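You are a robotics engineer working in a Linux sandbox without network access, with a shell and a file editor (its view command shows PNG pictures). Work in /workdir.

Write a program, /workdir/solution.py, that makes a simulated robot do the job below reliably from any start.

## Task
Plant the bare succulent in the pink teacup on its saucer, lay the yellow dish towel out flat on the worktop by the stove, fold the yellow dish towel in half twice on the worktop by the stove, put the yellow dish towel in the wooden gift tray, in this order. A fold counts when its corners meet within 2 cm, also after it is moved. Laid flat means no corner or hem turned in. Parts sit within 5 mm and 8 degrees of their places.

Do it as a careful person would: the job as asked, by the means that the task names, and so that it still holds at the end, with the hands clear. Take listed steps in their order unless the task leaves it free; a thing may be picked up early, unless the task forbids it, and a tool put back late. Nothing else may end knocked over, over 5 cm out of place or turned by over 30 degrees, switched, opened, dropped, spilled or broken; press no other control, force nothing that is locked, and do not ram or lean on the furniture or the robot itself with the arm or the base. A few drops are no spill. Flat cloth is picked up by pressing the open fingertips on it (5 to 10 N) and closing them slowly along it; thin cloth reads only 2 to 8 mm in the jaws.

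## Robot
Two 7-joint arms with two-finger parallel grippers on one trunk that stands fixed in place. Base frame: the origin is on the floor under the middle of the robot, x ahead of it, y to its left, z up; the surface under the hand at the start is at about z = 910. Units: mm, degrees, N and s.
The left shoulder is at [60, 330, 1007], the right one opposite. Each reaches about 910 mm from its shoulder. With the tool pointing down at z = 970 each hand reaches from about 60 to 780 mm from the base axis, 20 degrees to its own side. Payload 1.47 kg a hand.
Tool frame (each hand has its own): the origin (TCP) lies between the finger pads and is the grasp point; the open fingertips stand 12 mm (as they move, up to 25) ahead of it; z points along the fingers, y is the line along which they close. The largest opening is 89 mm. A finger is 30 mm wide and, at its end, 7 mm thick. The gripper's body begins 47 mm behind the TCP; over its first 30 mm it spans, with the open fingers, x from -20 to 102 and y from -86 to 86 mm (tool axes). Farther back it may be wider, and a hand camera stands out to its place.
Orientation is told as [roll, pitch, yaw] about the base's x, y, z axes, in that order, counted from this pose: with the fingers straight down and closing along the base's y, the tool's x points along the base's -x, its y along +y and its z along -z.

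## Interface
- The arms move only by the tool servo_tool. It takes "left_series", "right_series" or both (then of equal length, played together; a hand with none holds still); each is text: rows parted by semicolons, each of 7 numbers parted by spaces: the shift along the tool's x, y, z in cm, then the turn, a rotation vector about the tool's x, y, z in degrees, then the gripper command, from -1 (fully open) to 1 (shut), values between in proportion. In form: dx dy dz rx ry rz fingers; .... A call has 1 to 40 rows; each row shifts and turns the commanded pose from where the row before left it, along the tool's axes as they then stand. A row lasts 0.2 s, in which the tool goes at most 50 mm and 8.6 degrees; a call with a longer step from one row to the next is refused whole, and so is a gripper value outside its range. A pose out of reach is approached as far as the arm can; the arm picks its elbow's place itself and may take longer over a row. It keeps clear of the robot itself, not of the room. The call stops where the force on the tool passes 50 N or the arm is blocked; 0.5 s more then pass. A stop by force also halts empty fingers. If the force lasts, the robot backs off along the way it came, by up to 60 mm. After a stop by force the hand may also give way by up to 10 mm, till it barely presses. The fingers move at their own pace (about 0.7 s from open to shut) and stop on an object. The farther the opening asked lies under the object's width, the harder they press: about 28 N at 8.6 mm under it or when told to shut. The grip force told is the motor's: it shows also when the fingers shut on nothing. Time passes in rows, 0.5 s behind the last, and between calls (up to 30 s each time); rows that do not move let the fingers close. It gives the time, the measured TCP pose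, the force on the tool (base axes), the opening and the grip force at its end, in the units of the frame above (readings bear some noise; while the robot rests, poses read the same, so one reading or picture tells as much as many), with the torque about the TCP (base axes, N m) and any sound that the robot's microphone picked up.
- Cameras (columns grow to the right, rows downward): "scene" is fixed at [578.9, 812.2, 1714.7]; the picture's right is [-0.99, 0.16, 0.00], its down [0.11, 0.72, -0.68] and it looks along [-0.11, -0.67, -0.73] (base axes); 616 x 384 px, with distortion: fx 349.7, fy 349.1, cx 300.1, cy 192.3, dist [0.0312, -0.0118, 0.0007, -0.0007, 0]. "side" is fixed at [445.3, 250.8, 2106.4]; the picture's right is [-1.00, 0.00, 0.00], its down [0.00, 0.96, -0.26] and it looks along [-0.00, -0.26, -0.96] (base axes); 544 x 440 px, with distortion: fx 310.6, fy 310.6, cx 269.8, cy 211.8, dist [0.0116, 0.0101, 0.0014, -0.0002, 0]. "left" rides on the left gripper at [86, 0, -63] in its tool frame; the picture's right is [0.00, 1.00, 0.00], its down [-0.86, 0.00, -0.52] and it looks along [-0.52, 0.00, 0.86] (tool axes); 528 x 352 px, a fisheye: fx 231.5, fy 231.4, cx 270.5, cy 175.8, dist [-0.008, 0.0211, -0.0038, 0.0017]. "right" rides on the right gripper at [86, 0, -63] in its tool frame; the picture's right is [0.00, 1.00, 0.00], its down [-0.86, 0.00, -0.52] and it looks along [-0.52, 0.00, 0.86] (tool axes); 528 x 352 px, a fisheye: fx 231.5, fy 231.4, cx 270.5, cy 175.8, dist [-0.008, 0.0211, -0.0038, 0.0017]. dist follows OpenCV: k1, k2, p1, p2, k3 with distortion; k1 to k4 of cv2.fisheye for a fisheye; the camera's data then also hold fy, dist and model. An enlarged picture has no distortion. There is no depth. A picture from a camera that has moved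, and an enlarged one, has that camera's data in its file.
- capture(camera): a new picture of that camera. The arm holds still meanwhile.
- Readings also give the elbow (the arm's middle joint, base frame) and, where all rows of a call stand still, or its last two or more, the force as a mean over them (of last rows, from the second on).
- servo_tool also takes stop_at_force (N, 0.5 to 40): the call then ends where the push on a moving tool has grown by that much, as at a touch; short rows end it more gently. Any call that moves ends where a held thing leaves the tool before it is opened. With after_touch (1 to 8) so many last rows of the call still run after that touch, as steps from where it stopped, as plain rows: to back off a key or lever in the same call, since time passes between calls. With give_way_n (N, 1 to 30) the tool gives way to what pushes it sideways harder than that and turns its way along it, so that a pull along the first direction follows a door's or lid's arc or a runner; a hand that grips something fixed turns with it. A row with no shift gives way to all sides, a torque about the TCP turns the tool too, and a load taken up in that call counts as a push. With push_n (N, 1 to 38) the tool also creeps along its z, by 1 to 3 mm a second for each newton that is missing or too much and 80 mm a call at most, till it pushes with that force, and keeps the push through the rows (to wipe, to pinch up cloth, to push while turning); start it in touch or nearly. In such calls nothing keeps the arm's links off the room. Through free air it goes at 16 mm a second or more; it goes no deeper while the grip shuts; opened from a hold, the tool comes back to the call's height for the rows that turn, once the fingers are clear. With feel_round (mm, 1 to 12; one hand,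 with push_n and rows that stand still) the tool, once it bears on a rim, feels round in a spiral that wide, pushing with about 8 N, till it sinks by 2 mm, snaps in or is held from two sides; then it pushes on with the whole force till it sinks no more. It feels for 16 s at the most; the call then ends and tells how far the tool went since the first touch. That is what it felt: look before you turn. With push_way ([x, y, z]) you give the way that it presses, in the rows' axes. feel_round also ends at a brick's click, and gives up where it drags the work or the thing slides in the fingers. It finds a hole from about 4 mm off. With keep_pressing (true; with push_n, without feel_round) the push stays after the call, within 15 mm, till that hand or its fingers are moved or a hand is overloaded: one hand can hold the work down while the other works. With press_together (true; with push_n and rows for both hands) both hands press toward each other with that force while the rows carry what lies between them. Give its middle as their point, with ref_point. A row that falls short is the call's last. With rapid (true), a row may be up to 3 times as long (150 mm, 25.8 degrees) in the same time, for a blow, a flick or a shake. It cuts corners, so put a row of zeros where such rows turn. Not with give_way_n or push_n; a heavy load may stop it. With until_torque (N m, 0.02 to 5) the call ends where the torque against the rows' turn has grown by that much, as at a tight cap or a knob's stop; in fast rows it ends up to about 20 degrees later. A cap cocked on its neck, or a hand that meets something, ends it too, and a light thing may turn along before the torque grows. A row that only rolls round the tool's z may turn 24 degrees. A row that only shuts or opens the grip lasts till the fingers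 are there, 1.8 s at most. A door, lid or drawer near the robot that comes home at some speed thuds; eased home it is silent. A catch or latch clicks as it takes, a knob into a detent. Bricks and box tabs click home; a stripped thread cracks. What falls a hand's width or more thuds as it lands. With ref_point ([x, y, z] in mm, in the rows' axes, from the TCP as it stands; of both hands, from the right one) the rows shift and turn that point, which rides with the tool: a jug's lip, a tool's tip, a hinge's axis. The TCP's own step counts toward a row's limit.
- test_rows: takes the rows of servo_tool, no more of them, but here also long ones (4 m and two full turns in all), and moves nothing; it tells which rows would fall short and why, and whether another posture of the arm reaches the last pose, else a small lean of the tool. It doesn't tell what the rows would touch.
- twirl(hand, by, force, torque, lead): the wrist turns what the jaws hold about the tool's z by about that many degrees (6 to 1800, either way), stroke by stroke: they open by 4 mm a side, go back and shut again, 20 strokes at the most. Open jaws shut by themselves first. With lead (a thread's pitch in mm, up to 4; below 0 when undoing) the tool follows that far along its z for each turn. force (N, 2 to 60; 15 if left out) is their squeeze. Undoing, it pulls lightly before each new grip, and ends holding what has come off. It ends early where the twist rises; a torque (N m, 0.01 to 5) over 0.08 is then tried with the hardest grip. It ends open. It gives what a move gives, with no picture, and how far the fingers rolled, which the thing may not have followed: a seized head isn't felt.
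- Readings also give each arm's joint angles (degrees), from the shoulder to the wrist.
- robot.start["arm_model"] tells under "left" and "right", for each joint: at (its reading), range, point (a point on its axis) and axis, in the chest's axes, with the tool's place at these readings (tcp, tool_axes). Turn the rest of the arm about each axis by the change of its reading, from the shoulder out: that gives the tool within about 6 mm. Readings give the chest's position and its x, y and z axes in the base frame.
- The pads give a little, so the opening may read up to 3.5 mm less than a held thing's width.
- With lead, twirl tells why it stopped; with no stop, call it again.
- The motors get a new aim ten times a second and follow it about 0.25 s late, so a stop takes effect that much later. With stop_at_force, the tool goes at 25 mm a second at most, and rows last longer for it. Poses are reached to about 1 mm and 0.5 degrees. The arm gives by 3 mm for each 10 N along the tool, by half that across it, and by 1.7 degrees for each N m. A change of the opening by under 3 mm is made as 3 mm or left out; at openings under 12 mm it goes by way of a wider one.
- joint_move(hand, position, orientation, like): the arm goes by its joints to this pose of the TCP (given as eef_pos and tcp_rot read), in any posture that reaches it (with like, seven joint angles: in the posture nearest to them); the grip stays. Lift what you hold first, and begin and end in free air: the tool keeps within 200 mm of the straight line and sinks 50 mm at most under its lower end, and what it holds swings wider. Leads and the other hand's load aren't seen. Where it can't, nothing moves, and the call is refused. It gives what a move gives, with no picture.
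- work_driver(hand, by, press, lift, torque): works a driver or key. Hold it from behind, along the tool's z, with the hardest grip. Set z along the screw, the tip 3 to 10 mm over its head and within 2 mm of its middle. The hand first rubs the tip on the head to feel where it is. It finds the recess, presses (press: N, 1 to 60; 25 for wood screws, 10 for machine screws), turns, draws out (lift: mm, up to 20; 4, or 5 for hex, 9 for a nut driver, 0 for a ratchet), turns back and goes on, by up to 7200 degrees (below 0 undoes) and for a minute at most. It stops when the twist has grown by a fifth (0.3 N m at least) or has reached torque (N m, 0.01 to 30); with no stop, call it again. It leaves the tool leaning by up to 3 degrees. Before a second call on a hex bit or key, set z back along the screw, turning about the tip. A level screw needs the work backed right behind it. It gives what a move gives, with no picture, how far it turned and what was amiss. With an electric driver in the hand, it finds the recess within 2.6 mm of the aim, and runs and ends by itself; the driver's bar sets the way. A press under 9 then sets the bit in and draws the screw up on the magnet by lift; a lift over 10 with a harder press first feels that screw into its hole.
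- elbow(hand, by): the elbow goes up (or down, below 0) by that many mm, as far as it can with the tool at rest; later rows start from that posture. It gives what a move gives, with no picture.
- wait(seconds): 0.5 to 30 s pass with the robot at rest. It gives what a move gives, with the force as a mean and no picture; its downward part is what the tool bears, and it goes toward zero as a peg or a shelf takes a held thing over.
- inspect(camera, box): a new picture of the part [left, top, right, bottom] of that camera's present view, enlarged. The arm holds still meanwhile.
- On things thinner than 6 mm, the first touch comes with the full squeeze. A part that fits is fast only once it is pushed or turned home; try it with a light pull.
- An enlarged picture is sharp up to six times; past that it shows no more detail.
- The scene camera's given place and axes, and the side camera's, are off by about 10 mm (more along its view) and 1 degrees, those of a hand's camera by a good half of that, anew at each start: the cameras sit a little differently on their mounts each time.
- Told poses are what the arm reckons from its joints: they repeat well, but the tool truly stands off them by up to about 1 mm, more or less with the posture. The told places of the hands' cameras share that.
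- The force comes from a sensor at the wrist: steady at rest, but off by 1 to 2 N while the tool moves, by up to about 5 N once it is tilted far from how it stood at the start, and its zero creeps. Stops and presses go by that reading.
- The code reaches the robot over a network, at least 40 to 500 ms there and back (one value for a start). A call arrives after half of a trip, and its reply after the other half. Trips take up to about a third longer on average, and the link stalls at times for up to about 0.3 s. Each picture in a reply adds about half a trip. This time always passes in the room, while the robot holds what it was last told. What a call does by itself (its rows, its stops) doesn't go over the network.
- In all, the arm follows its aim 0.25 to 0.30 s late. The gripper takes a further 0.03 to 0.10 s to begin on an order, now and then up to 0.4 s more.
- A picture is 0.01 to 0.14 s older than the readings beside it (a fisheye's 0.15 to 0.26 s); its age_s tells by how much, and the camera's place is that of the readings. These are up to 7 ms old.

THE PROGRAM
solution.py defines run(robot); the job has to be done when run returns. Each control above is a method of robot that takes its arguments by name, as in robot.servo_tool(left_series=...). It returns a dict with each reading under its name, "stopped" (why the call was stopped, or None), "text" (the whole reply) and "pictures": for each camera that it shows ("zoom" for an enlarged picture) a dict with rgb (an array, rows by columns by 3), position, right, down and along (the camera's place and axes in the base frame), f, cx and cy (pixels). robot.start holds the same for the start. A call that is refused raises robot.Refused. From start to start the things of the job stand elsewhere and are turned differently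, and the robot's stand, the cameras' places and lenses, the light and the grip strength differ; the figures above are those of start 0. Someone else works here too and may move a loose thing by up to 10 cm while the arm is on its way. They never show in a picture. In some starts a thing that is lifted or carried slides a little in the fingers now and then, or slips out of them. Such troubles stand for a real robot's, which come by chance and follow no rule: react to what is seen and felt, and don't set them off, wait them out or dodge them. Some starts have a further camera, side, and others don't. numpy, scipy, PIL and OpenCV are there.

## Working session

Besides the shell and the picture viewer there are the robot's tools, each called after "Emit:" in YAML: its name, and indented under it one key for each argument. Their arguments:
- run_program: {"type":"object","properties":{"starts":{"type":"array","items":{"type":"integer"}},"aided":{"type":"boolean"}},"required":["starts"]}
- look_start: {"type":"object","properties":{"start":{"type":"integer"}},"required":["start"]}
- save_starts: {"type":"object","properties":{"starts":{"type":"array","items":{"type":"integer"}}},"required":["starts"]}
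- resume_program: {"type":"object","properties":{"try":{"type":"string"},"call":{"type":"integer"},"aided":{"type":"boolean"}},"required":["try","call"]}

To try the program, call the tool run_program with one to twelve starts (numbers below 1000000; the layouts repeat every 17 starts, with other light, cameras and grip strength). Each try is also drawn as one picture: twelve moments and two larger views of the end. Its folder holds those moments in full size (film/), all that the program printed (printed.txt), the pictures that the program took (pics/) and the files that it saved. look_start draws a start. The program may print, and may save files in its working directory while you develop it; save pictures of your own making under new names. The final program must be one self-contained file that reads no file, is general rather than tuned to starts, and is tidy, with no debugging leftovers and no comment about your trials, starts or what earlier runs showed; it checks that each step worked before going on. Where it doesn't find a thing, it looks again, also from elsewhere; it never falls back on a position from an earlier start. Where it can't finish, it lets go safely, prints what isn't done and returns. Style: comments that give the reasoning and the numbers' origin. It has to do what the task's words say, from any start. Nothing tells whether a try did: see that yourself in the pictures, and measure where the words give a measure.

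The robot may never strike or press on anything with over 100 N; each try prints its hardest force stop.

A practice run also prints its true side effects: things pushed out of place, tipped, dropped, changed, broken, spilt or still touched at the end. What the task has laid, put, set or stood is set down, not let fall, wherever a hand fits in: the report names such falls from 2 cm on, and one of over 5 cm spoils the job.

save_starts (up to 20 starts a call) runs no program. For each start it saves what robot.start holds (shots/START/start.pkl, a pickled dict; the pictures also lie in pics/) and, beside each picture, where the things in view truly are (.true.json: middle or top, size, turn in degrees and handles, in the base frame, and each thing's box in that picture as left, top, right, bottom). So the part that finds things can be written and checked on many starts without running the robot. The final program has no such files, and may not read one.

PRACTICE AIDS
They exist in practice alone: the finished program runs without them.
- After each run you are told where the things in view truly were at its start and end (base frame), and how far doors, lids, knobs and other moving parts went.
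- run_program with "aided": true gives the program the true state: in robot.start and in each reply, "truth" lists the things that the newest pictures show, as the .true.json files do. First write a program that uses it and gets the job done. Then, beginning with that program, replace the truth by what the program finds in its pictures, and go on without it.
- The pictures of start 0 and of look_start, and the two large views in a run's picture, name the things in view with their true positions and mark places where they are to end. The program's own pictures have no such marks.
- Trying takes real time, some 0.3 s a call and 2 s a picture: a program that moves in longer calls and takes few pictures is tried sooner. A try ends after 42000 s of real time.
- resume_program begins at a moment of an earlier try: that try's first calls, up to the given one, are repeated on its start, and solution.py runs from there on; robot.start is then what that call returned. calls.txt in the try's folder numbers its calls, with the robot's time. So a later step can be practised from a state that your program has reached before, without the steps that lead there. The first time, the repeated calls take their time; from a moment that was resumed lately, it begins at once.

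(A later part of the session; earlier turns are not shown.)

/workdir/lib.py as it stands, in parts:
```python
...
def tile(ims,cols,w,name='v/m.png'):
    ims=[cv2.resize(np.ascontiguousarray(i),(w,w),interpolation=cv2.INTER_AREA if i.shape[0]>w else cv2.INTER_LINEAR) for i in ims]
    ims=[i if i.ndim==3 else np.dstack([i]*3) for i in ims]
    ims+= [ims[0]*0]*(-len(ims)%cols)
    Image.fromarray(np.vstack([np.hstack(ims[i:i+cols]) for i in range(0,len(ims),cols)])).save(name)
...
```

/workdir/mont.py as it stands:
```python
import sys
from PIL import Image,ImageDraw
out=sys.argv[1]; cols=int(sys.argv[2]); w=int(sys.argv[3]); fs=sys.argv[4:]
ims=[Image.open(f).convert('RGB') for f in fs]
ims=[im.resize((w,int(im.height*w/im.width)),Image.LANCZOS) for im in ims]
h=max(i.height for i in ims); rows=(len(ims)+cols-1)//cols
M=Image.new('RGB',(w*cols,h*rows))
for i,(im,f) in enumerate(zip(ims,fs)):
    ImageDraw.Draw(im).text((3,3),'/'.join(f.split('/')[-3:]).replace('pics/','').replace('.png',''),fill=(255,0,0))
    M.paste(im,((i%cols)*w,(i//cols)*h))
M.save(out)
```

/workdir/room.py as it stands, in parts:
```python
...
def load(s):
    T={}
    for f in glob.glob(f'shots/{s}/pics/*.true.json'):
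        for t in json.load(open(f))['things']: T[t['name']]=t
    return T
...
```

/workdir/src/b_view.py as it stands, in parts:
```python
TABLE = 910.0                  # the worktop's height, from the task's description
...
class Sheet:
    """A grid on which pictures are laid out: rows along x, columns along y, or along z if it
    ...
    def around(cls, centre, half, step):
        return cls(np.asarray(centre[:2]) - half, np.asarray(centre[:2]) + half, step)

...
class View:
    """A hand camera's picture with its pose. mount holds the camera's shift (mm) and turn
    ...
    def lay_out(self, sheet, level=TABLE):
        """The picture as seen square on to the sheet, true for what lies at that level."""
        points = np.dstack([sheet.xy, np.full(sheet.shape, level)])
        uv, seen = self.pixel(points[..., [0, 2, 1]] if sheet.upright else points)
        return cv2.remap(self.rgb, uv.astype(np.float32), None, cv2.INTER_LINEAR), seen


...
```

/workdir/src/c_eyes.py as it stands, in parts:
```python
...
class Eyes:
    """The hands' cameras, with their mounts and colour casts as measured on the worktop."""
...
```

Emit:
run_program:
  starts: [0,1,6,9,10,11]
  aided: true

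```text
start 0: the program ran to its end; ended at 85 s after 53 calls; force stops 0; side effects: none; picture: runs/044_start0/film.png
truly, at the start (base frame, mm): small pink saucer middle [423.0, -155.0, 919.0], turned -49.0 degrees; pink teacup middle [636.0, -259.0, 936.0], turned -49.0 degrees; bare succulent middle [704.0, -349.0, 945.0], turned -71.0 degrees; yellow dish towel middle [620.0, 68.0, 939.0], its own corners [[582.0, 206.0, 922.0], [647.0, 153.0, 911.0], [676.0, -35.0, 911.0], [571.0, 126.0, 948.0]], 17% lying open; worktop by the stove top [510.0, 0.0, 910.0], turned -90.0 degrees; tray top [572.0, 393.0, 917.0], turned -112.0 degrees; green trellis dome middle [308.0, -550.0, 948.0], turned -90.0 degrees; sweet pea seedling middle [257.0, -670.0, 951.0], turned -90.0 degrees; old red saucepan middle [402.0, -675.0, 962.0], turned -90.0 degrees; sweet pea seedling middle [257.0, -742.0, 951.0], turned -90.0 degrees; beaded cane middle [462.0, -895.0, 1060.0], turned -90.0 degrees; sweet pea seedling middle [257.0, -814.0, 951.0], turned -90.0 degrees; blue trellis hoop middle [526.0, -550.0, 918.0], turned -90.0 degrees; beaded cane middle [462.0, -945.0, 1060.0], turned -90.0 degrees; yellow ball finial middle [252.0, -882.0, 929.0], turned -90.0 degrees; beaded cane middle [462.0, -995.0, 1060.0], turned -90.0 degrees
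truly, at the end (base frame, mm): small pink saucer middle [560.0, -355.0, 919.0], turned -49.0 degrees; pink teacup middle [566.0, -362.0, 941.0], turned -49.0 degrees; bare succulent middle [559.0, -357.0, 962.0], turned -72.0 degrees; yellow dish towel middle [620.0, 68.0, 939.0], its own corners [[582.0, 206.0, 922.0], [647.0, 153.0, 911.0], [676.0, -35.0, 911.0], [571.0, 126.0, 948.0]], 17% lying open; worktop by the stove top [510.0, 0.0, 910.0], turned -90.0 degrees; tray top [572.0, 393.0, 917.0], turned -112.0 degrees; blue trellis hoop middle [526.0, -550.0, 918.0], turned -90.0 degrees; green trellis dome middle [308.0, -550.0, 948.0], turned -90.0 degrees; old red saucepan middle [402.0, -675.0, 962.0], turned -90.0 degrees; sweet pea seedling middle [257.0, -670.0, 951.0], turned -90.0 degrees; wooden gift tray middle [572.0, 393.0, 930.0], turned -112.0 degrees; trellis leaflet middle [716.0, -710.0, 1043.0], turned -90.0 degrees
  saucer [ 423. -154.] -> [ 560. -360.]
   saucer #15 score 0.74 err [-2.  0.] hand [ 424.  -154.8 1019.5]
   teacup #21 score 0.72 err [-2.1  1.2] hand [ 562.7 -253.1 1096.9]
   handle 310.0 311.0
   teacup #23 score 0.61 err [-2.1  0.2] hand [ 628.6 -251.  1019.2]
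   grip 53.6 22.3
   saucer #28 score 0.57 err [-1.  0.] hand [ 560.4 -360.3 1033.1]
   saucer #30 score 0.57 err [-1.  0.] hand [ 559.  -354.9  969.7]
   stands at 4.899999999999977 True 53.6
   RESULT [([560.0, -355.0, 919.0], -49.0, 0), ([567.0, -362.0, 941.0], -49.0, 0), ([704.0, -349.0, 945.0], -71.0, 0)]
   succulent #38 score 0.67 err [-2.  0.] hand [ 702.3 -349.2 1039.2]
   grip 46 47.2 17.3
   saucer #45 score 0.59 err [-2. -1.] hand [ 559.7 -353.7 1066.9]
   saucer #47 score 0.59 err [-2. -1.] hand [ 558.2 -356.2 1045.9]
   stands at 16.899999999999977 True 47.2
   RESULT [([560.0, -355.0, 919.0], -49.0, 0), ([566.0, -362.0, 941.0], -49.0, 0), ([559.0, -357.0, 962.0], -72.0, 0)]

start 1: the program ran to its end; ended at 80 s after 49 calls; force stops 0; side effects: none; picture: runs/044_start1/film.png
truly, at the start (base frame, mm): small pink saucer middle [522.0, -450.0, 919.0], turned 119.0 degrees; pink teacup middle [690.0, -453.0, 936.0], turned -128.0 degrees; bare succulent middle [730.0, -616.0, 945.0], turned 131.0 degrees; yellow dish towel middle [606.0, -141.0, 936.0], its own corners [[568.0, 1.0, 926.0], [646.0, -67.0, 914.0], [600.0, -250.0, 912.0], [579.0, -76.0, 953.0]], 19% lying open; worktop by the stove top [510.0, -200.0, 910.0], turned -90.0 degrees; tray top [636.0, 195.0, 917.0], turned -94.0 degrees; green trellis dome middle [308.0, -750.0, 948.0], turned -90.0 degrees; sweet pea seedling middle [257.0, -870.0, 951.0], turned -90.0 degrees; sweet pea seedling middle [257.0, -942.0, 951.0], turned -90.0 degrees; old red saucepan middle [402.0, -875.0, 962.0], turned -90.0 degrees; sweet pea seedling middle [257.0, -1014.0, 951.0], turned -90.0 degrees; blue trellis hoop middle [526.0, -750.0, 918.0], turned -90.0 degrees
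truly, at the end (base frame, mm): small pink saucer middle [524.0, -450.0, 919.0], turned 119.0 degrees; pink teacup middle [518.0, -459.0, 941.0], turned -128.0 degrees; bare succulent middle [522.0, -453.0, 962.0], turned 130.0 degrees; yellow dish towel middle [606.0, -141.0, 936.0], its own corners [[568.0, 1.0, 926.0], [646.0, -67.0, 914.0], [600.0, -250.0, 912.0], [579.0, -76.0, 953.0]], 19% lying open; worktop by the stove top [510.0, -200.0, 910.0], turned -90.0 degrees; tray top [636.0, 195.0, 917.0], turned -94.0 degrees; blue trellis hoop middle [526.0, -750.0, 918.0], turned -90.0 degrees; green trellis dome middle [308.0, -750.0, 948.0], turned -90.0 degrees; cooker oven dial middle [180.0, 547.0, 833.0], turned to 0.0 degrees (shut 0.0, open 260.0)
truly, parts that move: cooker oven dial turns from 0 (shut) to 260 (open) degrees: 0 at the start, 0 to 0 on the way, 0 at the end
  saucer [ 522. -451.] -> [ 522. -451.]
   teacup #15 score 0.67 err [-0.5 -0.1] hand [ 631.6 -448.6 1098. ]
   handle 230.0 232.0
   teacup #17 score 0.49 err [-2.5 -1.1] hand [ 694.8 -445.1 1018.8]
   grip 53.2 23.5
   saucer #22 score 0.60 err [ 1. -1.] hand [ 522.1 -452.3 1033.3]
   saucer #24 score 0.54 err [ 1. -1.] hand [ 523.5 -451.2  969.4]
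   stands at 4.899999999999977 True 53.2
   RESULT [([524.0, -450.0, 919.0], 119.0, 0), ([520.0, -458.0, 941.0], -128.0, 0), ([730.0, -616.0, 945.0], 131.0, 0)]
   succulent #32 score 0.68 err [-2. -1.] hand [ 729.4 -618.9 1040.4]
   grip 43 46.0 17.1
  SHORT of {'right': (array([ 523. , -451. , 1064.6]), 115.48326573496284)} every row is in reach elbows [-70.1, 241.1, 1259.7] [319.0, -418.1, 1124.0]
   saucer #41 score 0.06 err [-1. -1.] hand [ 726.9 -616.9 1054.9]
   saucer #43 score 0.57 err [-1. -3.] hand [ 522.7 -451.5 1045.8]
   stands at 17.0 True 46.0
   RESULT [([524.0, -450.0, 919.0], 119.0, 0), ([518.0, -459.0, 941.0], -128.0, 0), ([522.0, -453.0, 962.0], 130.0, 0)]

start 6: the program ran to its end; ended at 66 s after 40 calls; force stops 2, the hardest at 68 N; side effects: none; picture: runs/044_start6/film.png
truly, at the start (base frame, mm): small pink saucer middle [573.0, -280.0, 919.0], turned -95.0 degrees; pink teacup middle [706.0, -235.0, 936.0], turned 177.0 degrees; bare succulent middle [765.0, -419.0, 945.0], turned -141.0 degrees; yellow dish towel middle [598.0, -93.0, 933.0], its own corners [[492.0, 3.0, 922.0], [610.0, -12.0, 911.0], [667.0, -211.0, 911.0], [542.0, -77.0, 965.0]], 23% lying open; worktop by the stove top [510.0, -100.0, 910.0], turned -90.0 degrees; tray top [552.0, 305.0, 917.0], turned -117.0 degrees; green trellis dome middle [308.0, -650.0, 948.0], turned -90.0 degrees; sweet pea seedling middle [257.0, -770.0, 951.0], turned -90.0 degrees; sweet pea seedling middle [257.0, -842.0, 951.0], turned -90.0 degrees; wooden gift tray middle [552.0, 305.0, 930.0], turned -117.0 degrees; old red saucepan middle [402.0, -775.0, 962.0], turned -90.0 degrees; blue trellis hoop middle [526.0, -650.0, 918.0], turned -90.0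 degrees
truly, at the end (base frame, mm): small pink saucer middle [570.0, -288.0, 919.0], turned -96.0 degrees; pink teacup middle [563.0, -289.0, 941.0], turned 177.0 degrees; bare succulent middle [765.0, -419.0, 945.0], turned -141.0 degrees; yellow dish towel middle [598.0, -93.0, 933.0], its own corners [[492.0, 3.0, 922.0], [610.0, -12.0, 911.0], [667.0, -211.0, 911.0], [542.0, -77.0, 965.0]], 23% lying open; worktop by the stove top [510.0, -100.0, 910.0], turned -90.0 degrees; tray top [552.0, 305.0, 917.0], turned -117.0 degrees; blue trellis hoop middle [526.0, -650.0, 918.0], turned -90.0 degrees; trellis leaflet middle [716.0, -810.0, 1043.0], turned -90.0 degrees; wooden gift tray middle [552.0, 305.0, 930.0], turned -117.0 degrees
  saucer [ 573. -280.] -> [ 570. -290.]
   saucer #15 score 0.70 err [ 0. -1.] hand [ 573.  -281.2 1020.9]
   teacup #21 score 0.61 err [ 1.  -1.5] hand [ 650.5 -234.6 1098.4]
   handle 175.0 177.0
   teacup #23 score 0.54 err [ 0.  -1.5] hand [ 715.5 -237.  1019.5]
   grip 52.5 27.7
   saucer #28 score 0.58 err [ 2. -1.] hand [ 569.  -290.  1030.5]
   saucer #30 score 0.53 err [ 1. -2.] hand [ 572.4 -288.3  971.8]
   stands at 5.0 True 52.5
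   RESULT [([570.0, -288.0, 919.0], -96.0, 0), ([563.0, -289.0, 941.0], 177.0, 0), ([765.0, -419.0, 945.0], -141.0, 0)]
   succulent #38 score 0.60 err [-1.  1.] hand [ 767.3 -420.2 1062.6]
AGAIN a finger met something

start 9: the program ran to its end; ended at 62 s after 40 calls; force stops 0; side effects: none; picture: runs/044_start9/film.png
truly, at the start (base frame, mm): small pink saucer middle [497.0, -260.0, 919.0], turned -95.0 degrees; pink teacup middle [699.0, -249.0, 936.0], turned -146.0 degrees; bare succulent middle [692.0, -499.0, 945.0], turned 149.0 degrees; yellow dish towel middle [605.0, -54.0, 935.0], its own corners [[531.0, 64.0, 937.0], [625.0, 32.0, 911.0], [653.0, -172.0, 911.0], [575.0, 33.0, 944.0]], 22% lying open; worktop by the stove top [510.0, -50.0, 910.0], turned -90.0 degrees; tray top [499.0, 310.0, 917.0], turned -84.0 degrees; green trellis dome middle [308.0, -600.0, 948.0], turned -90.0 degrees; sweet pea seedling middle [257.0, -720.0, 951.0], turned -90.0 degrees; sweet pea seedling middle [257.0, -792.0, 951.0], turned -90.0 degrees; old red saucepan middle [402.0, -725.0, 962.0], turned -90.0 degrees; sweet pea seedling middle [257.0, -864.0, 951.0], turned -90.0 degrees; beaded cane middle [462.0, -945.0, 1060.0], turned -90.0 degrees; blue trellis hoop middle [526.0, -600.0, 918.0], turned -90.0 degrees; yellow ball finial middle [252.0, -932.0, 929.0], turned -90.0 degrees; beaded cane middle [462.0, -995.0, 1060.0], turned -90.0 degrees
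truly, at the end (base frame, mm): small pink saucer middle [557.0, -286.0, 919.0], turned -95.0 degrees; pink teacup middle [551.0, -293.0, 941.0], turned -145.0 degrees; bare succulent middle [692.0, -499.0, 945.0], turned 149.0 degrees; yellow dish towel middle [605.0, -54.0, 935.0], its own corners [[531.0, 64.0, 937.0], [625.0, 32.0, 911.0], [653.0, -172.0, 911.0], [575.0, 33.0, 944.0]], 22% lying open; worktop by the stove top [510.0, -50.0, 910.0], turned -90.0 degrees; tray top [499.0, 310.0, 917.0], turned -84.0 degrees; blue trellis hoop middle [526.0, -600.0, 918.0], turned -90.0 degrees; trellis leaflet middle [717.0, -760.0, 1043.0], turned -91.0 degrees; wooden gift tray middle [499.0, 310.0, 930.0], turned -84.0 degrees; old red saucepan middle [402.0, -725.0, 962.0], turned -90.0 degrees; green trellis dome middle [308.0, -600.0, 948.0], turned -90.0 degrees
  saucer [ 498. -262.] -> [ 560. -290.]
   saucer #15 score 0.62 err [ 1. -3.] hand [ 498.6 -261.  1020.2]
   teacup #21 score 0.64 err [ 0.5 -3. ] hand [ 641.5 -247.1 1097.4]
   handle 210.0 214.0
   teacup #23 score 0.51 err [ 1.5 -2. ] hand [ 707.1 -246.6 1019.9]
   grip 52.9 26.8
   saucer #28 score 0.57 err [ 2. -3.] hand [ 560.8 -290.3 1032.5]
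   saucer #30 score 0.54 err [ 2. -3.] hand [ 559.3 -287.4  969.9]
   stands at 5.100000000000023 True 52.9
   RESULT [([557.0, -286.0, 919.0], -95.0, 0), ([551.0, -293.0, 941.0], -145.0, 0), ([692.0, -499.0, 945.0], 149.0, 0)]
   succulent #38 score 0.64 err [-3.  2.] hand [ 692.6 -501.5 1039.4]
AGAIN a finger met something

start 10: the program ran to its end; ended at 92 s after 54 calls; force stops 0; side effects: none; picture: runs/044_start10/film.png
truly, at the start (base frame, mm): small pink saucer middle [373.0, -348.0, 919.0], turned -127.0 degrees; pink teacup middle [644.0, -234.0, 936.0], turned -96.0 degrees; bare succulent middle [549.0, -412.0, 945.0], turned -107.0 degrees; yellow dish towel middle [610.0, -88.0, 935.0], its own corners [[514.0, 22.0, 914.0], [599.0, -12.0, 911.0], [706.0, -175.0, 911.0], [541.0, -45.0, 950.0]], 19% lying open; worktop by the stove top [510.0, -50.0, 910.0], turned -90.0 degrees; tray top [618.0, 326.0, 917.0], turned -78.0 degrees; wooden gift tray middle [618.0, 326.0, 930.0], turned -78.0 degrees
truly, at the end (base frame, mm): small pink saucer middle [550.0, -299.0, 919.0], turned -127.0 degrees; pink teacup middle [550.0, -309.0, 941.0], turned -94.0 degrees; bare succulent middle [552.0, -301.0, 962.0], turned -108.0 degrees; yellow dish towel middle [610.0, -88.0, 935.0], its own corners [[514.0, 22.0, 914.0], [599.0, -12.0, 911.0], [706.0, -175.0, 911.0], [541.0, -45.0, 950.0]], 19% lying open; worktop by the stove top [510.0, -50.0, 910.0], turned -90.0 degrees; tray top [618.0, 326.0, 917.0], turned -78.0 degrees; blue trellis hoop middle [526.0, -600.0, 918.0], turned -90.0 degrees; green trellis dome middle [308.0, -600.0, 948.0], turned -90.0 degrees
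  saucer [ 372. -349.] -> [ 550. -300.]
   saucer #15 score 0.71 err [ 0. -1.] hand [ 372.3 -349.  1020.2]
   teacup #21 score 0.58 err [0.1 0. ] hand [ 577.7 -226.1 1097.1]
   handle 260.0 264.0
   teacup #23 score 0.48 err [ 0.1 -3. ] hand [ 645.4 -225.  1020.2]
   grip 52.8 26.9
   saucer #28 score 0.62 err [2. 0.] hand [ 549.4 -300.  1032.9]
   saucer #30 score 0.57 err [ 1. -1.] hand [ 551.7 -299.5  968.6]
   stands at 5.0 True 52.8
   RESULT [([550.0, -299.0, 919.0], -127.0, 0), ([551.0, -308.0, 941.0], -95.0, 0), ([549.0, -412.0, 945.0], -107.0, 0)]
   succulent #38 score 0.60 err [0. 2.] hand [ 549.2 -412.2 1039. ]
   grip 43 46.5 17.1
   saucer #46 score 0.57 err [ 0. -1.] hand [ 549.6 -300.3 1066.5]
   saucer #48 score 0.54 err [ 1. -2.] hand [ 550.1 -299.8 1046.4]
   stands at 17.699999999999932 True 46.5
   RESULT [([550.0, -299.0, 919.0], -127.0, 0), ([550.0, -309.0, 941.0], -94.0, 0), ([552.0, -301.0, 962.0], -108.0, 0)]

start 11: the program ran to its end; ended at 89 s after 55 calls; force stops 0; side effects: none; picture: runs/044_start11/film.png
truly, at the start (base frame, mm): small pink saucer middle [480.0, -69.0, 919.0], turned 14.0 degrees; pink teacup middle [714.0, -118.0, 936.0], turned -39.0 degrees; bare succulent middle [625.0, -257.0, 945.0], turned -15.0 degrees; yellow dish towel middle [609.0, 65.0, 934.0], its own corners [[550.0, 209.0, 920.0], [635.0, 139.0, 911.0], [649.0, -49.0, 911.0], [567.0, 116.0, 917.0]], 20% lying open; worktop by the stove top [510.0, 100.0, 910.0], turned -90.0 degrees; tray top [567.0, 504.0, 917.0], turned -117.0 degrees; beaded cane middle [462.0, -795.0, 1060.0], turned -90.0 degrees; old red saucepan middle [402.0, -575.0, 962.0], turned -90.0 degrees; beaded cane middle [462.0, -845.0, 1060.0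], turned -90.0 degrees; beaded cane middle [462.0, -895.0, 1060.0], turned -90.0 degrees; trellis leaflet middle [716.0, -610.0, 1043.0], turned -90.0 degrees; sweet pea seedling middle [257.0, -642.0, 951.0], turned -90.0 degrees; blue trellis hoop middle [526.0, -450.0, 918.0], turned -90.0 degrees; sweet pea seedling middle [257.0, -570.0, 951.0], turned -90.0 degrees; sweet pea seedling middle [257.0, -714.0, 951.0], turned -90.0 degrees; cane rack middle [462.0, -870.0, 930.0], turned -90.0 degrees
truly, at the end (base frame, mm): small pink saucer middle [530.0, -286.0, 919.0], turned 15.0 degrees; pink teacup middle [537.0, -291.0, 941.0], turned -39.0 degrees; bare succulent middle [532.0, -285.0, 962.0], turned -18.0 degrees; yellow dish towel middle [609.0, 65.0, 934.0], its own corners [[550.0, 209.0, 920.0], [635.0, 139.0, 911.0], [649.0, -49.0, 911.0], [567.0, 116.0, 917.0]], 20% lying open; worktop by the stove top [510.0, 100.0, 910.0], turned -90.0 degrees; tray top [567.0, 504.0, 917.0], turned -117.0 degrees; blue trellis hoop middle [526.0, -450.0, 918.0], turned -90.0 degrees; green trellis dome middle [308.0, -450.0, 948.0], turned -90.0 degrees; sweet pea seedling middle [257.0, -570.0, 951.0], turned -90.0 degrees; old red saucepan middle [402.0, -575.0, 962.0], turned -90.0 degrees; trellis leaflet middle [716.0, -610.0, 1043.0], turned -90.0 degrees; wooden gift tray middle [567.0, 504.0, 930.0], turned -117.0 degrees; sweet pea seedling middle [257.0, -642.0, 951.0], turned -90.0 degrees
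  saucer [483. -73.] -> [ 530. -290.]
   saucer #15 score 0.72 err [ 1. -3.] hand [ 484.2  -72.6 1021. ]
   teacup #21 score 0.68 err [-0.  -1.7] hand [ 641.5 -111.2 1097.9]
   handle 320.0 321.0
   teacup #23 score 0.63 err [-0.  -2.7] hand [ 707.1 -114.7 1019.7]
   grip 53.5 25.8
  SHORT of {'right': (array([ 530. , -290. , 1032.3]), 169.6986036455007)} every row is in reach elbows [-75.9, 259.1, 1262.0] [315.1, -245.8, 1135.0]
   saucer #29 score 0.16 err [ 0. -4.] hand [ 704.4 -115.7 1015.6]
   saucer #31 score 0.54 err [ 1. -3.] hand [ 530.2 -290.6  969.2]
   stands at 8.300000000000068 True 53.5
   RESULT [([530.0, -286.0, 919.0], 15.0, 0), ([538.0, -293.0, 944.0], -38.0, 6), ([625.0, -257.0, 945.0], -15.0, 0)]
   succulent #39 score 0.57 err [-1.  1.] hand [ 626.9 -258.7 1041.1]
   grip 43 46.8 17.4
   saucer #47 score 0.60 err [ 1. -2.] hand [ 531.2 -289.2 1065.8]
   saucer #49 score 0.60 err [ 1. -2.] hand [ 531.2 -287.4 1045.5]
   stands at 20.200000000000045 True 46.8
   RESULT [([530.0, -286.0, 919.0], 15.0, 0), ([537.0, -291.0, 941.0], -39.0, 0), ([532.0, -285.0, 962.0], -18.0, 0)]
```

```bash
cd /workdir; tail -5 runs/044_start6/calls.txt | cut -c1-260; tail -3 runs/044_start9/calls.txt | cut -c1-260; ls runs/044_start6/film; python3 mont.py v/m.png 2 640 $(ls runs/044_start6/pics/*right.png | tail -1) $(ls runs/044_start9/pics/*right.png | tail -1) $(ls runs/044_start6/film/* | tail -2)
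```

```text
36 60.1 s inspect
37 63.0 s servo_tool
38 63.2 s capture
39 64.5 s servo_tool
40 65.7 s servo_tool
38 58.7 s capture
39 59.7 s servo_tool
40 61.6 s servo_tool
00_0s.png
01_7s.png
02_12s.png
03_17s.png
04_25s.png
05_31s.png
06_44s.png
07_50s.png
08_55s.png
09_60s.png
10_66s.png
11_66s.png
```

View /workdir/v/m.png

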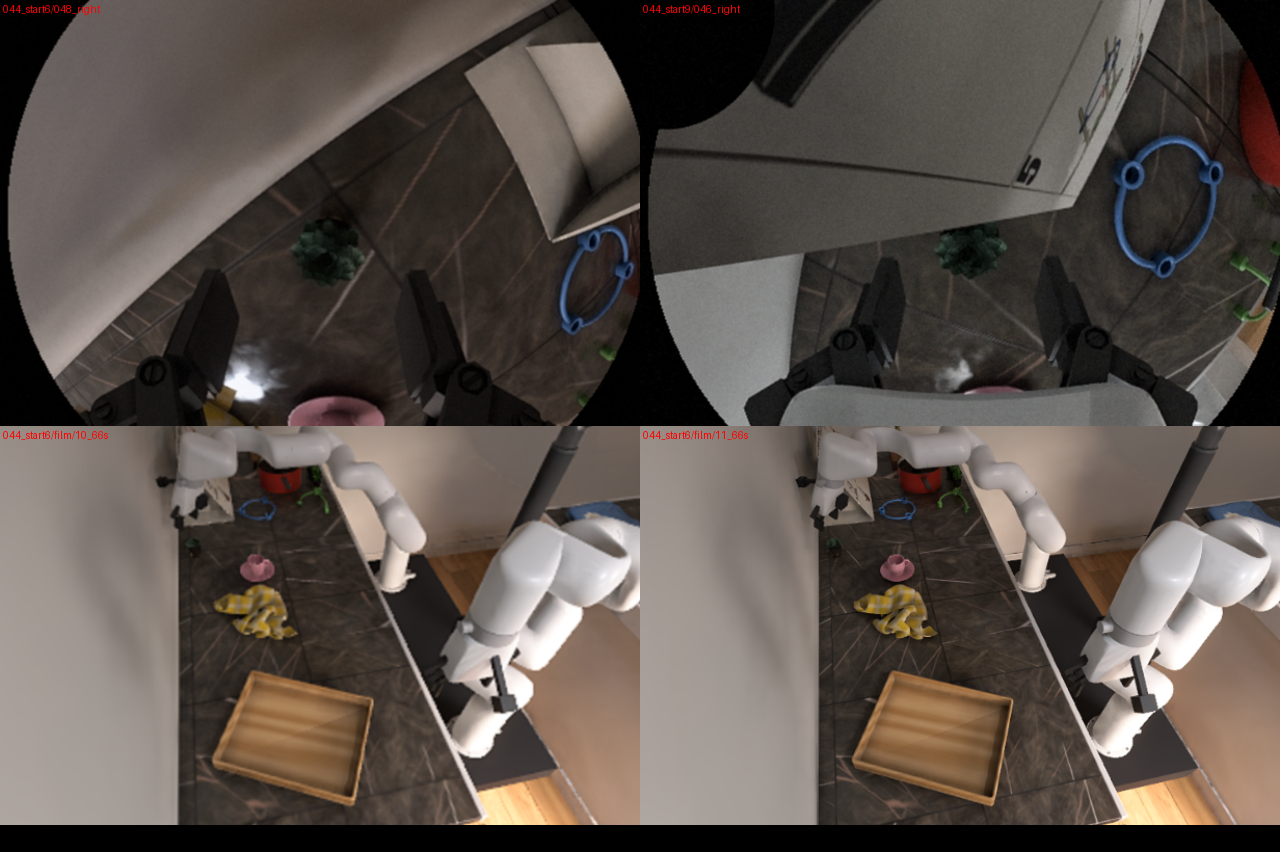

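```bash
cd /workdir && cat > t9.py <<'E'
from lib import *
ims=[]
for d in sorted(glob.glob('runs/044_start*')):
    LOG,mount,cast=pickle.load(open(d+'/log.pkl','rb')); e=Eyes(None); e.mount,e.cast=mount,cast
    k=0
    for n,h,pic,T,w in LOG:
        if pic.get('model')=='fisheye': continue
        v=View(h,pic,mount[h],2); s=np.array(T['small pink saucer']['centre'][:2]); sheet=Sheet.around(s,70,0.5)
        ims.append(v.lay_out(sheet,TABLE+57)[0])
tile(ims,5,280)
E
python3 t9.py
```

```text
(no output)
```

View /workdir/v/m.png

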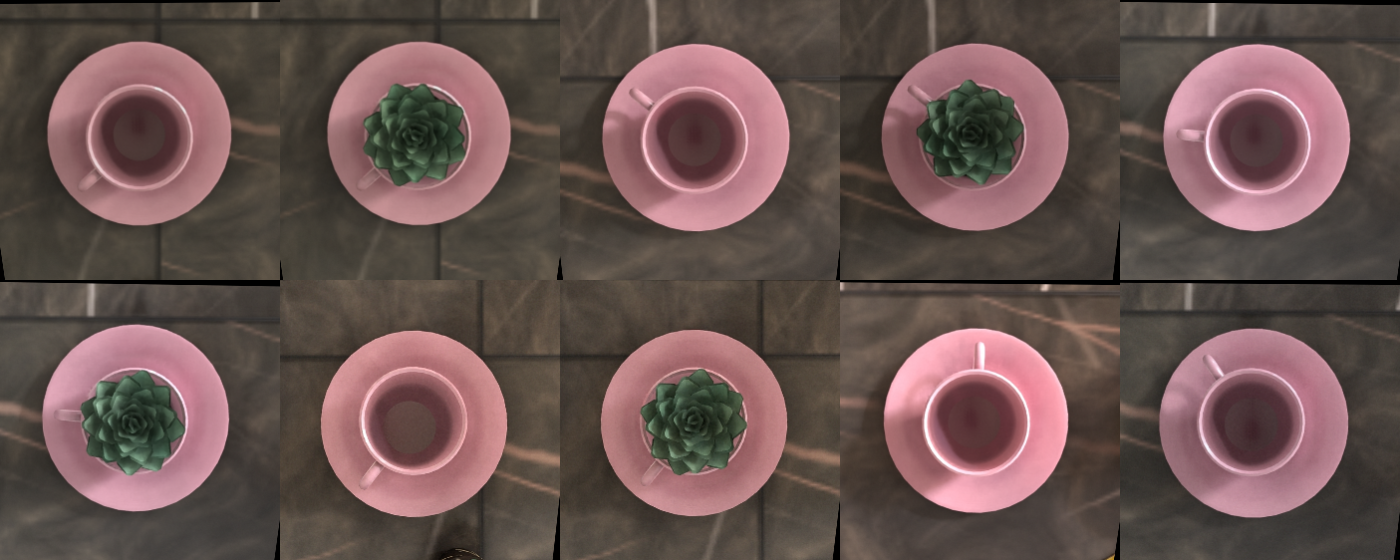

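```bash
cd /workdir && for r in 038_start3 039_start3 041_start3 042_start3; do echo "== $r"; grep -E "^  T |pad|corner|FOLDED|HEM" runs/$r/printed.txt | cut -c1-150; done
```

```text
== 038_start3
== 039_start3
   corner left [174.  115.2]
   corner right [ 174.  -115.8]
  HEM # 25 [(2.8, array([0.3, 0.2, 0.5])), (3.2, array([0.4, 0.3, 2.1]))] {'left': np.float64(18.400000000000002), 'right': np.float64(18.395630137356
   corner left [290.  111.3]
   corner right [ 270.6 -115.3]
  FOLDED # 37 [152.3 242.7 124.1 235.9] 10.219951564651442
   corner left [173.   64.5]
   corner right [173.  -60.5]
== 041_start3
   corner left [173.1 115. ]
   corner right [ 175.4 -115.8]
  HEM # 18 [(2.4, array([-0.2,  0.3,  0.4])), (3.2, array([0.5, 0.3, 2.5]))] {'left': np.float64(22.36986625223646), 'right': np.float64(19.8364672382
   corner left [308.  119.8]
   corner right [ 300.  -109.8]
  FOLDED # 33 [157.4 239.3 139.3 235.8] 5.966662600423355
   corner left [176.5  88. ]
   corner right [176.1 -74.9]
  HEM # 60 [(6.0, array([0.9, 0.1, 4.6])), (7.1, array([ 1.7, -0.3,  6.3]))] {'left': np.float64(18.636523655217022), 'right': np.float64(19.113477429
== 042_start3
   corner left [175. 159.]
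   corner right [ 175.  -158.1]
  T over 627,163,2 629,-141,5 177,-155,-1 177,158,-5 open 0.99 top 9 d 304 452 313 450 551 542
  HEM # 17 [(2.0, array([0. , 0.5, 0.6])), (2.0, array([0.1, 0.1, 0. ]))] {'left': np.float64(19.3), 'right': np.float64(19.3)}
  T gripped 623,165,2 626,-140,5 181,-152,21 179,154,24 open 0.99 top 24 d 305 445 306 444 544 535
   corner left [269. 168.]
   corner right [ 267.  -143.5]
  T laid 273,165,5 271,-143,1 381,-153,79 380,153,79 open 0.59 top 79 d 308 135 306 130 343 324
   pad 290.27919062154405 12.245016511496786 -0.3755689038997332 [array([0.2, 0.2, 0.3]), array([ 0. ,  0.3, -0.5])]
  T placed 252,165,5 260,-143,1 277,-141,33 276,167,33 open 0.52 top 33 d 308 36 308 36 308 312
  FOLDED # 30 [228.8 318.3 231.6 307.6] 6.687476438108498
  T folded 251,165,1 260,-143,1 272,-144,7 270,169,4 open 0.52 top 19 d 308 13 313 19 309 312
  T turned 255,-114,1 562,-121,1 564,-108,5 253,-94,4 open 0.51 top 19 d 307 13 311 20 309 310
   corner left [170.  106.1]
   corner right [ 172.  -120.6]
  T over 177,-121,-6 485,-117,1 487,-104,6 174,-102,-3 open 0.51 top 19 d 308 14 313 19 310 311
  HEM # 51 [(2.8, array([1.7, 0.2, 6.4])), (4.1, array([0.5, 0.4, 1.9]))] {'left': np.float64(24.800334215561524), 'right': np.float64(22.595732320584
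  T gripped 180,-118,23 480,-105,1 479,-92,8 178,-99,29 open 0.49 top 35 d 301 14 301 20 300 303
   corner left [305.1 137.5]
  corner[axis] = np.median([np.min(ring[np.abs(ring[:, 1 - axis] - mark) < 3, axis], initial=np.inf)
   corner right [inf inf]
    corners = [self.near_corner(hand, np.array([start, y + SIDE[hand] * width / 2])) for hand in HANDS]
  File "solution.py", line 795, in near_corner
    raise Again("a corner is not where it should be")
<run_path>.Again: a corner is not where it should be
```

```bash
cd /workdir && for r in 038_start3 041_start3; do echo "== $r"; grep -E "TOWEL" runs/$r/printed.txt | cut -c1-190; done; python3 mont.py v/m.png 3 440 $(ls runs/041_start3/pics/*zoom.png | tail -9)
```

```text
== 038_start3
  TOWEL  [[694, 182, 911], [694, -104, 913], [248, -118, 915], [245, 197, 912]] open 0.98 top 929.0 sides [286, 446, 315, 449] diag 537 540
  TOWEL  [[625, 168, 912], [624, -136, 915], [177, -147, 902], [177, 166, 901]] open 0.99 top 919.0 sides [304, 447, 313, 448] diag 547 539
  TOWEL  [[615, 167, 913], [611, -139, 915], [180, -142, 924], [177, 159, 939]] open 0.97 top 939.0 sides [306, 431, 301, 438] diag 533 527
  TOWEL top [[247, 160, 925], [241, -140, 933], [257, -143, 1365], [261, 160, 1376]] open 0.09 top 1376.0 sides [300, 432, 303, 451] diag 534 535
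  TOWEL laid [[276, 165, 919], [274, -136, 911], [524, -143, 1113], [523, 161, 1125]] open 0.6 top 1125.0 sides [301, 321, 304, 321] diag 440 442
  TOWEL placed [[266, 169, 911], [267, -136, 911], [279, -133, 936], [277, 158, 946]] open 0.51 top 946.0 sides [305, 27, 291, 38] diag 303 296
  TOWEL end [[266, 169, 911], [266, -136, 911], [261, -129, 911], [262, 165, 917]] open 0.51 top 928.0 sides [305, 8, 294, 8] diag 298 301
  TOWEL  [[266, 169, 911], [266, -136, 911], [261, -129, 911], [262, 165, 917]] open 0.51 top 928.0 sides [305, 8, 294, 8] diag 298 301
== 041_start3
  TOWEL over [[176, -110, 903], [485, -111, 911], [481, -114, 911], [179, -114, 912]] open 0.49 top 927.0 sides [309, 5, 302, 10] diag 305 306
  TOWEL gripped [[179, -108, 932], [483, -111, 911], [480, -114, 912], [180, -111, 931]] open 0.49 top 932.0 sides [304, 4, 300, 3] diag 301 303
  TOWEL hang [[146, -107, 1174], [165, -106, 858], [169, -113, 859], [147, -111, 1172]] open 0.06 top 1174.0 sides [316, 8, 313, 4] diag 315 314
  TOWEL drawn [[534, -108, 1030], [305, -101, 915], [306, -107, 911], [536, -112, 1029]] open 0.4 top 1031.0 sides [256, 7, 258, 4] diag 257 257
  TOWEL laid [[341, -109, 1017], [304, -101, 915], [305, -107, 911], [343, -112, 1016]] open 0.23 top 1017.0 sides [108, 7, 111, 3] diag 111 108
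  TOWEL placed [[309, -102, 941], [297, -99, 913], [298, -104, 911], [310, -106, 940]] open 0.24 top 941.0 sides [30, 5, 31, 4] diag 32 30
  TOWEL folded [[284, -99, 911], [298, -99, 914], [299, -104, 911], [283, -101, 918]] open 0.25 top 942.0 sides [14, 5, 17, 7] diag 15 15
  TOWEL turned [[309, 82, 911], [307, 68, 914], [301, 67, 911], [306, 84, 917]] open 0.25 top 946.0 sides [14, 6, 18, 7] diag 17 16
  TOWEL over [[196, 92, 911], [181, 62, 913], [177, 59, 908], [181, 86, 911]] open 0.25 top 946.0 sides [33, 7, 27, 16] diag 38 24
  TOWEL gripped [[188, 93, 914], [182, 62, 926], [180, 59, 929], [181, 89, 926]] open 0.25 top 946.0 sides [33, 4, 30, 14] diag 38 27
  TOWEL top [[601, 311, 1204], [596, 279, 1215], [594, 276, 1217], [596, 306, 1215]] open 0.07 top 1223.0 sides [34, 4, 30, 13] diag 37 27
  TOWEL down [[377, 312, 935], [374, 279, 946], [372, 277, 949], [373, 306, 945]] open 0.26 top 957.0 sides [34, 4, 29, 12] diag 38 27
  TOWEL in [[361, 311, 918], [355, 280, 921], [350, 277, 918], [358, 309, 921]] open 0.29 top 934.0 sides [31, 6, 33, 4] diag 35 29
  TOWEL end [[394, 490, 918], [386, 458, 921], [380, 456, 918], [392, 488, 921]] open 0.28 top 934.0 sides [33, 7, 34, 4] diag 36 30
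```

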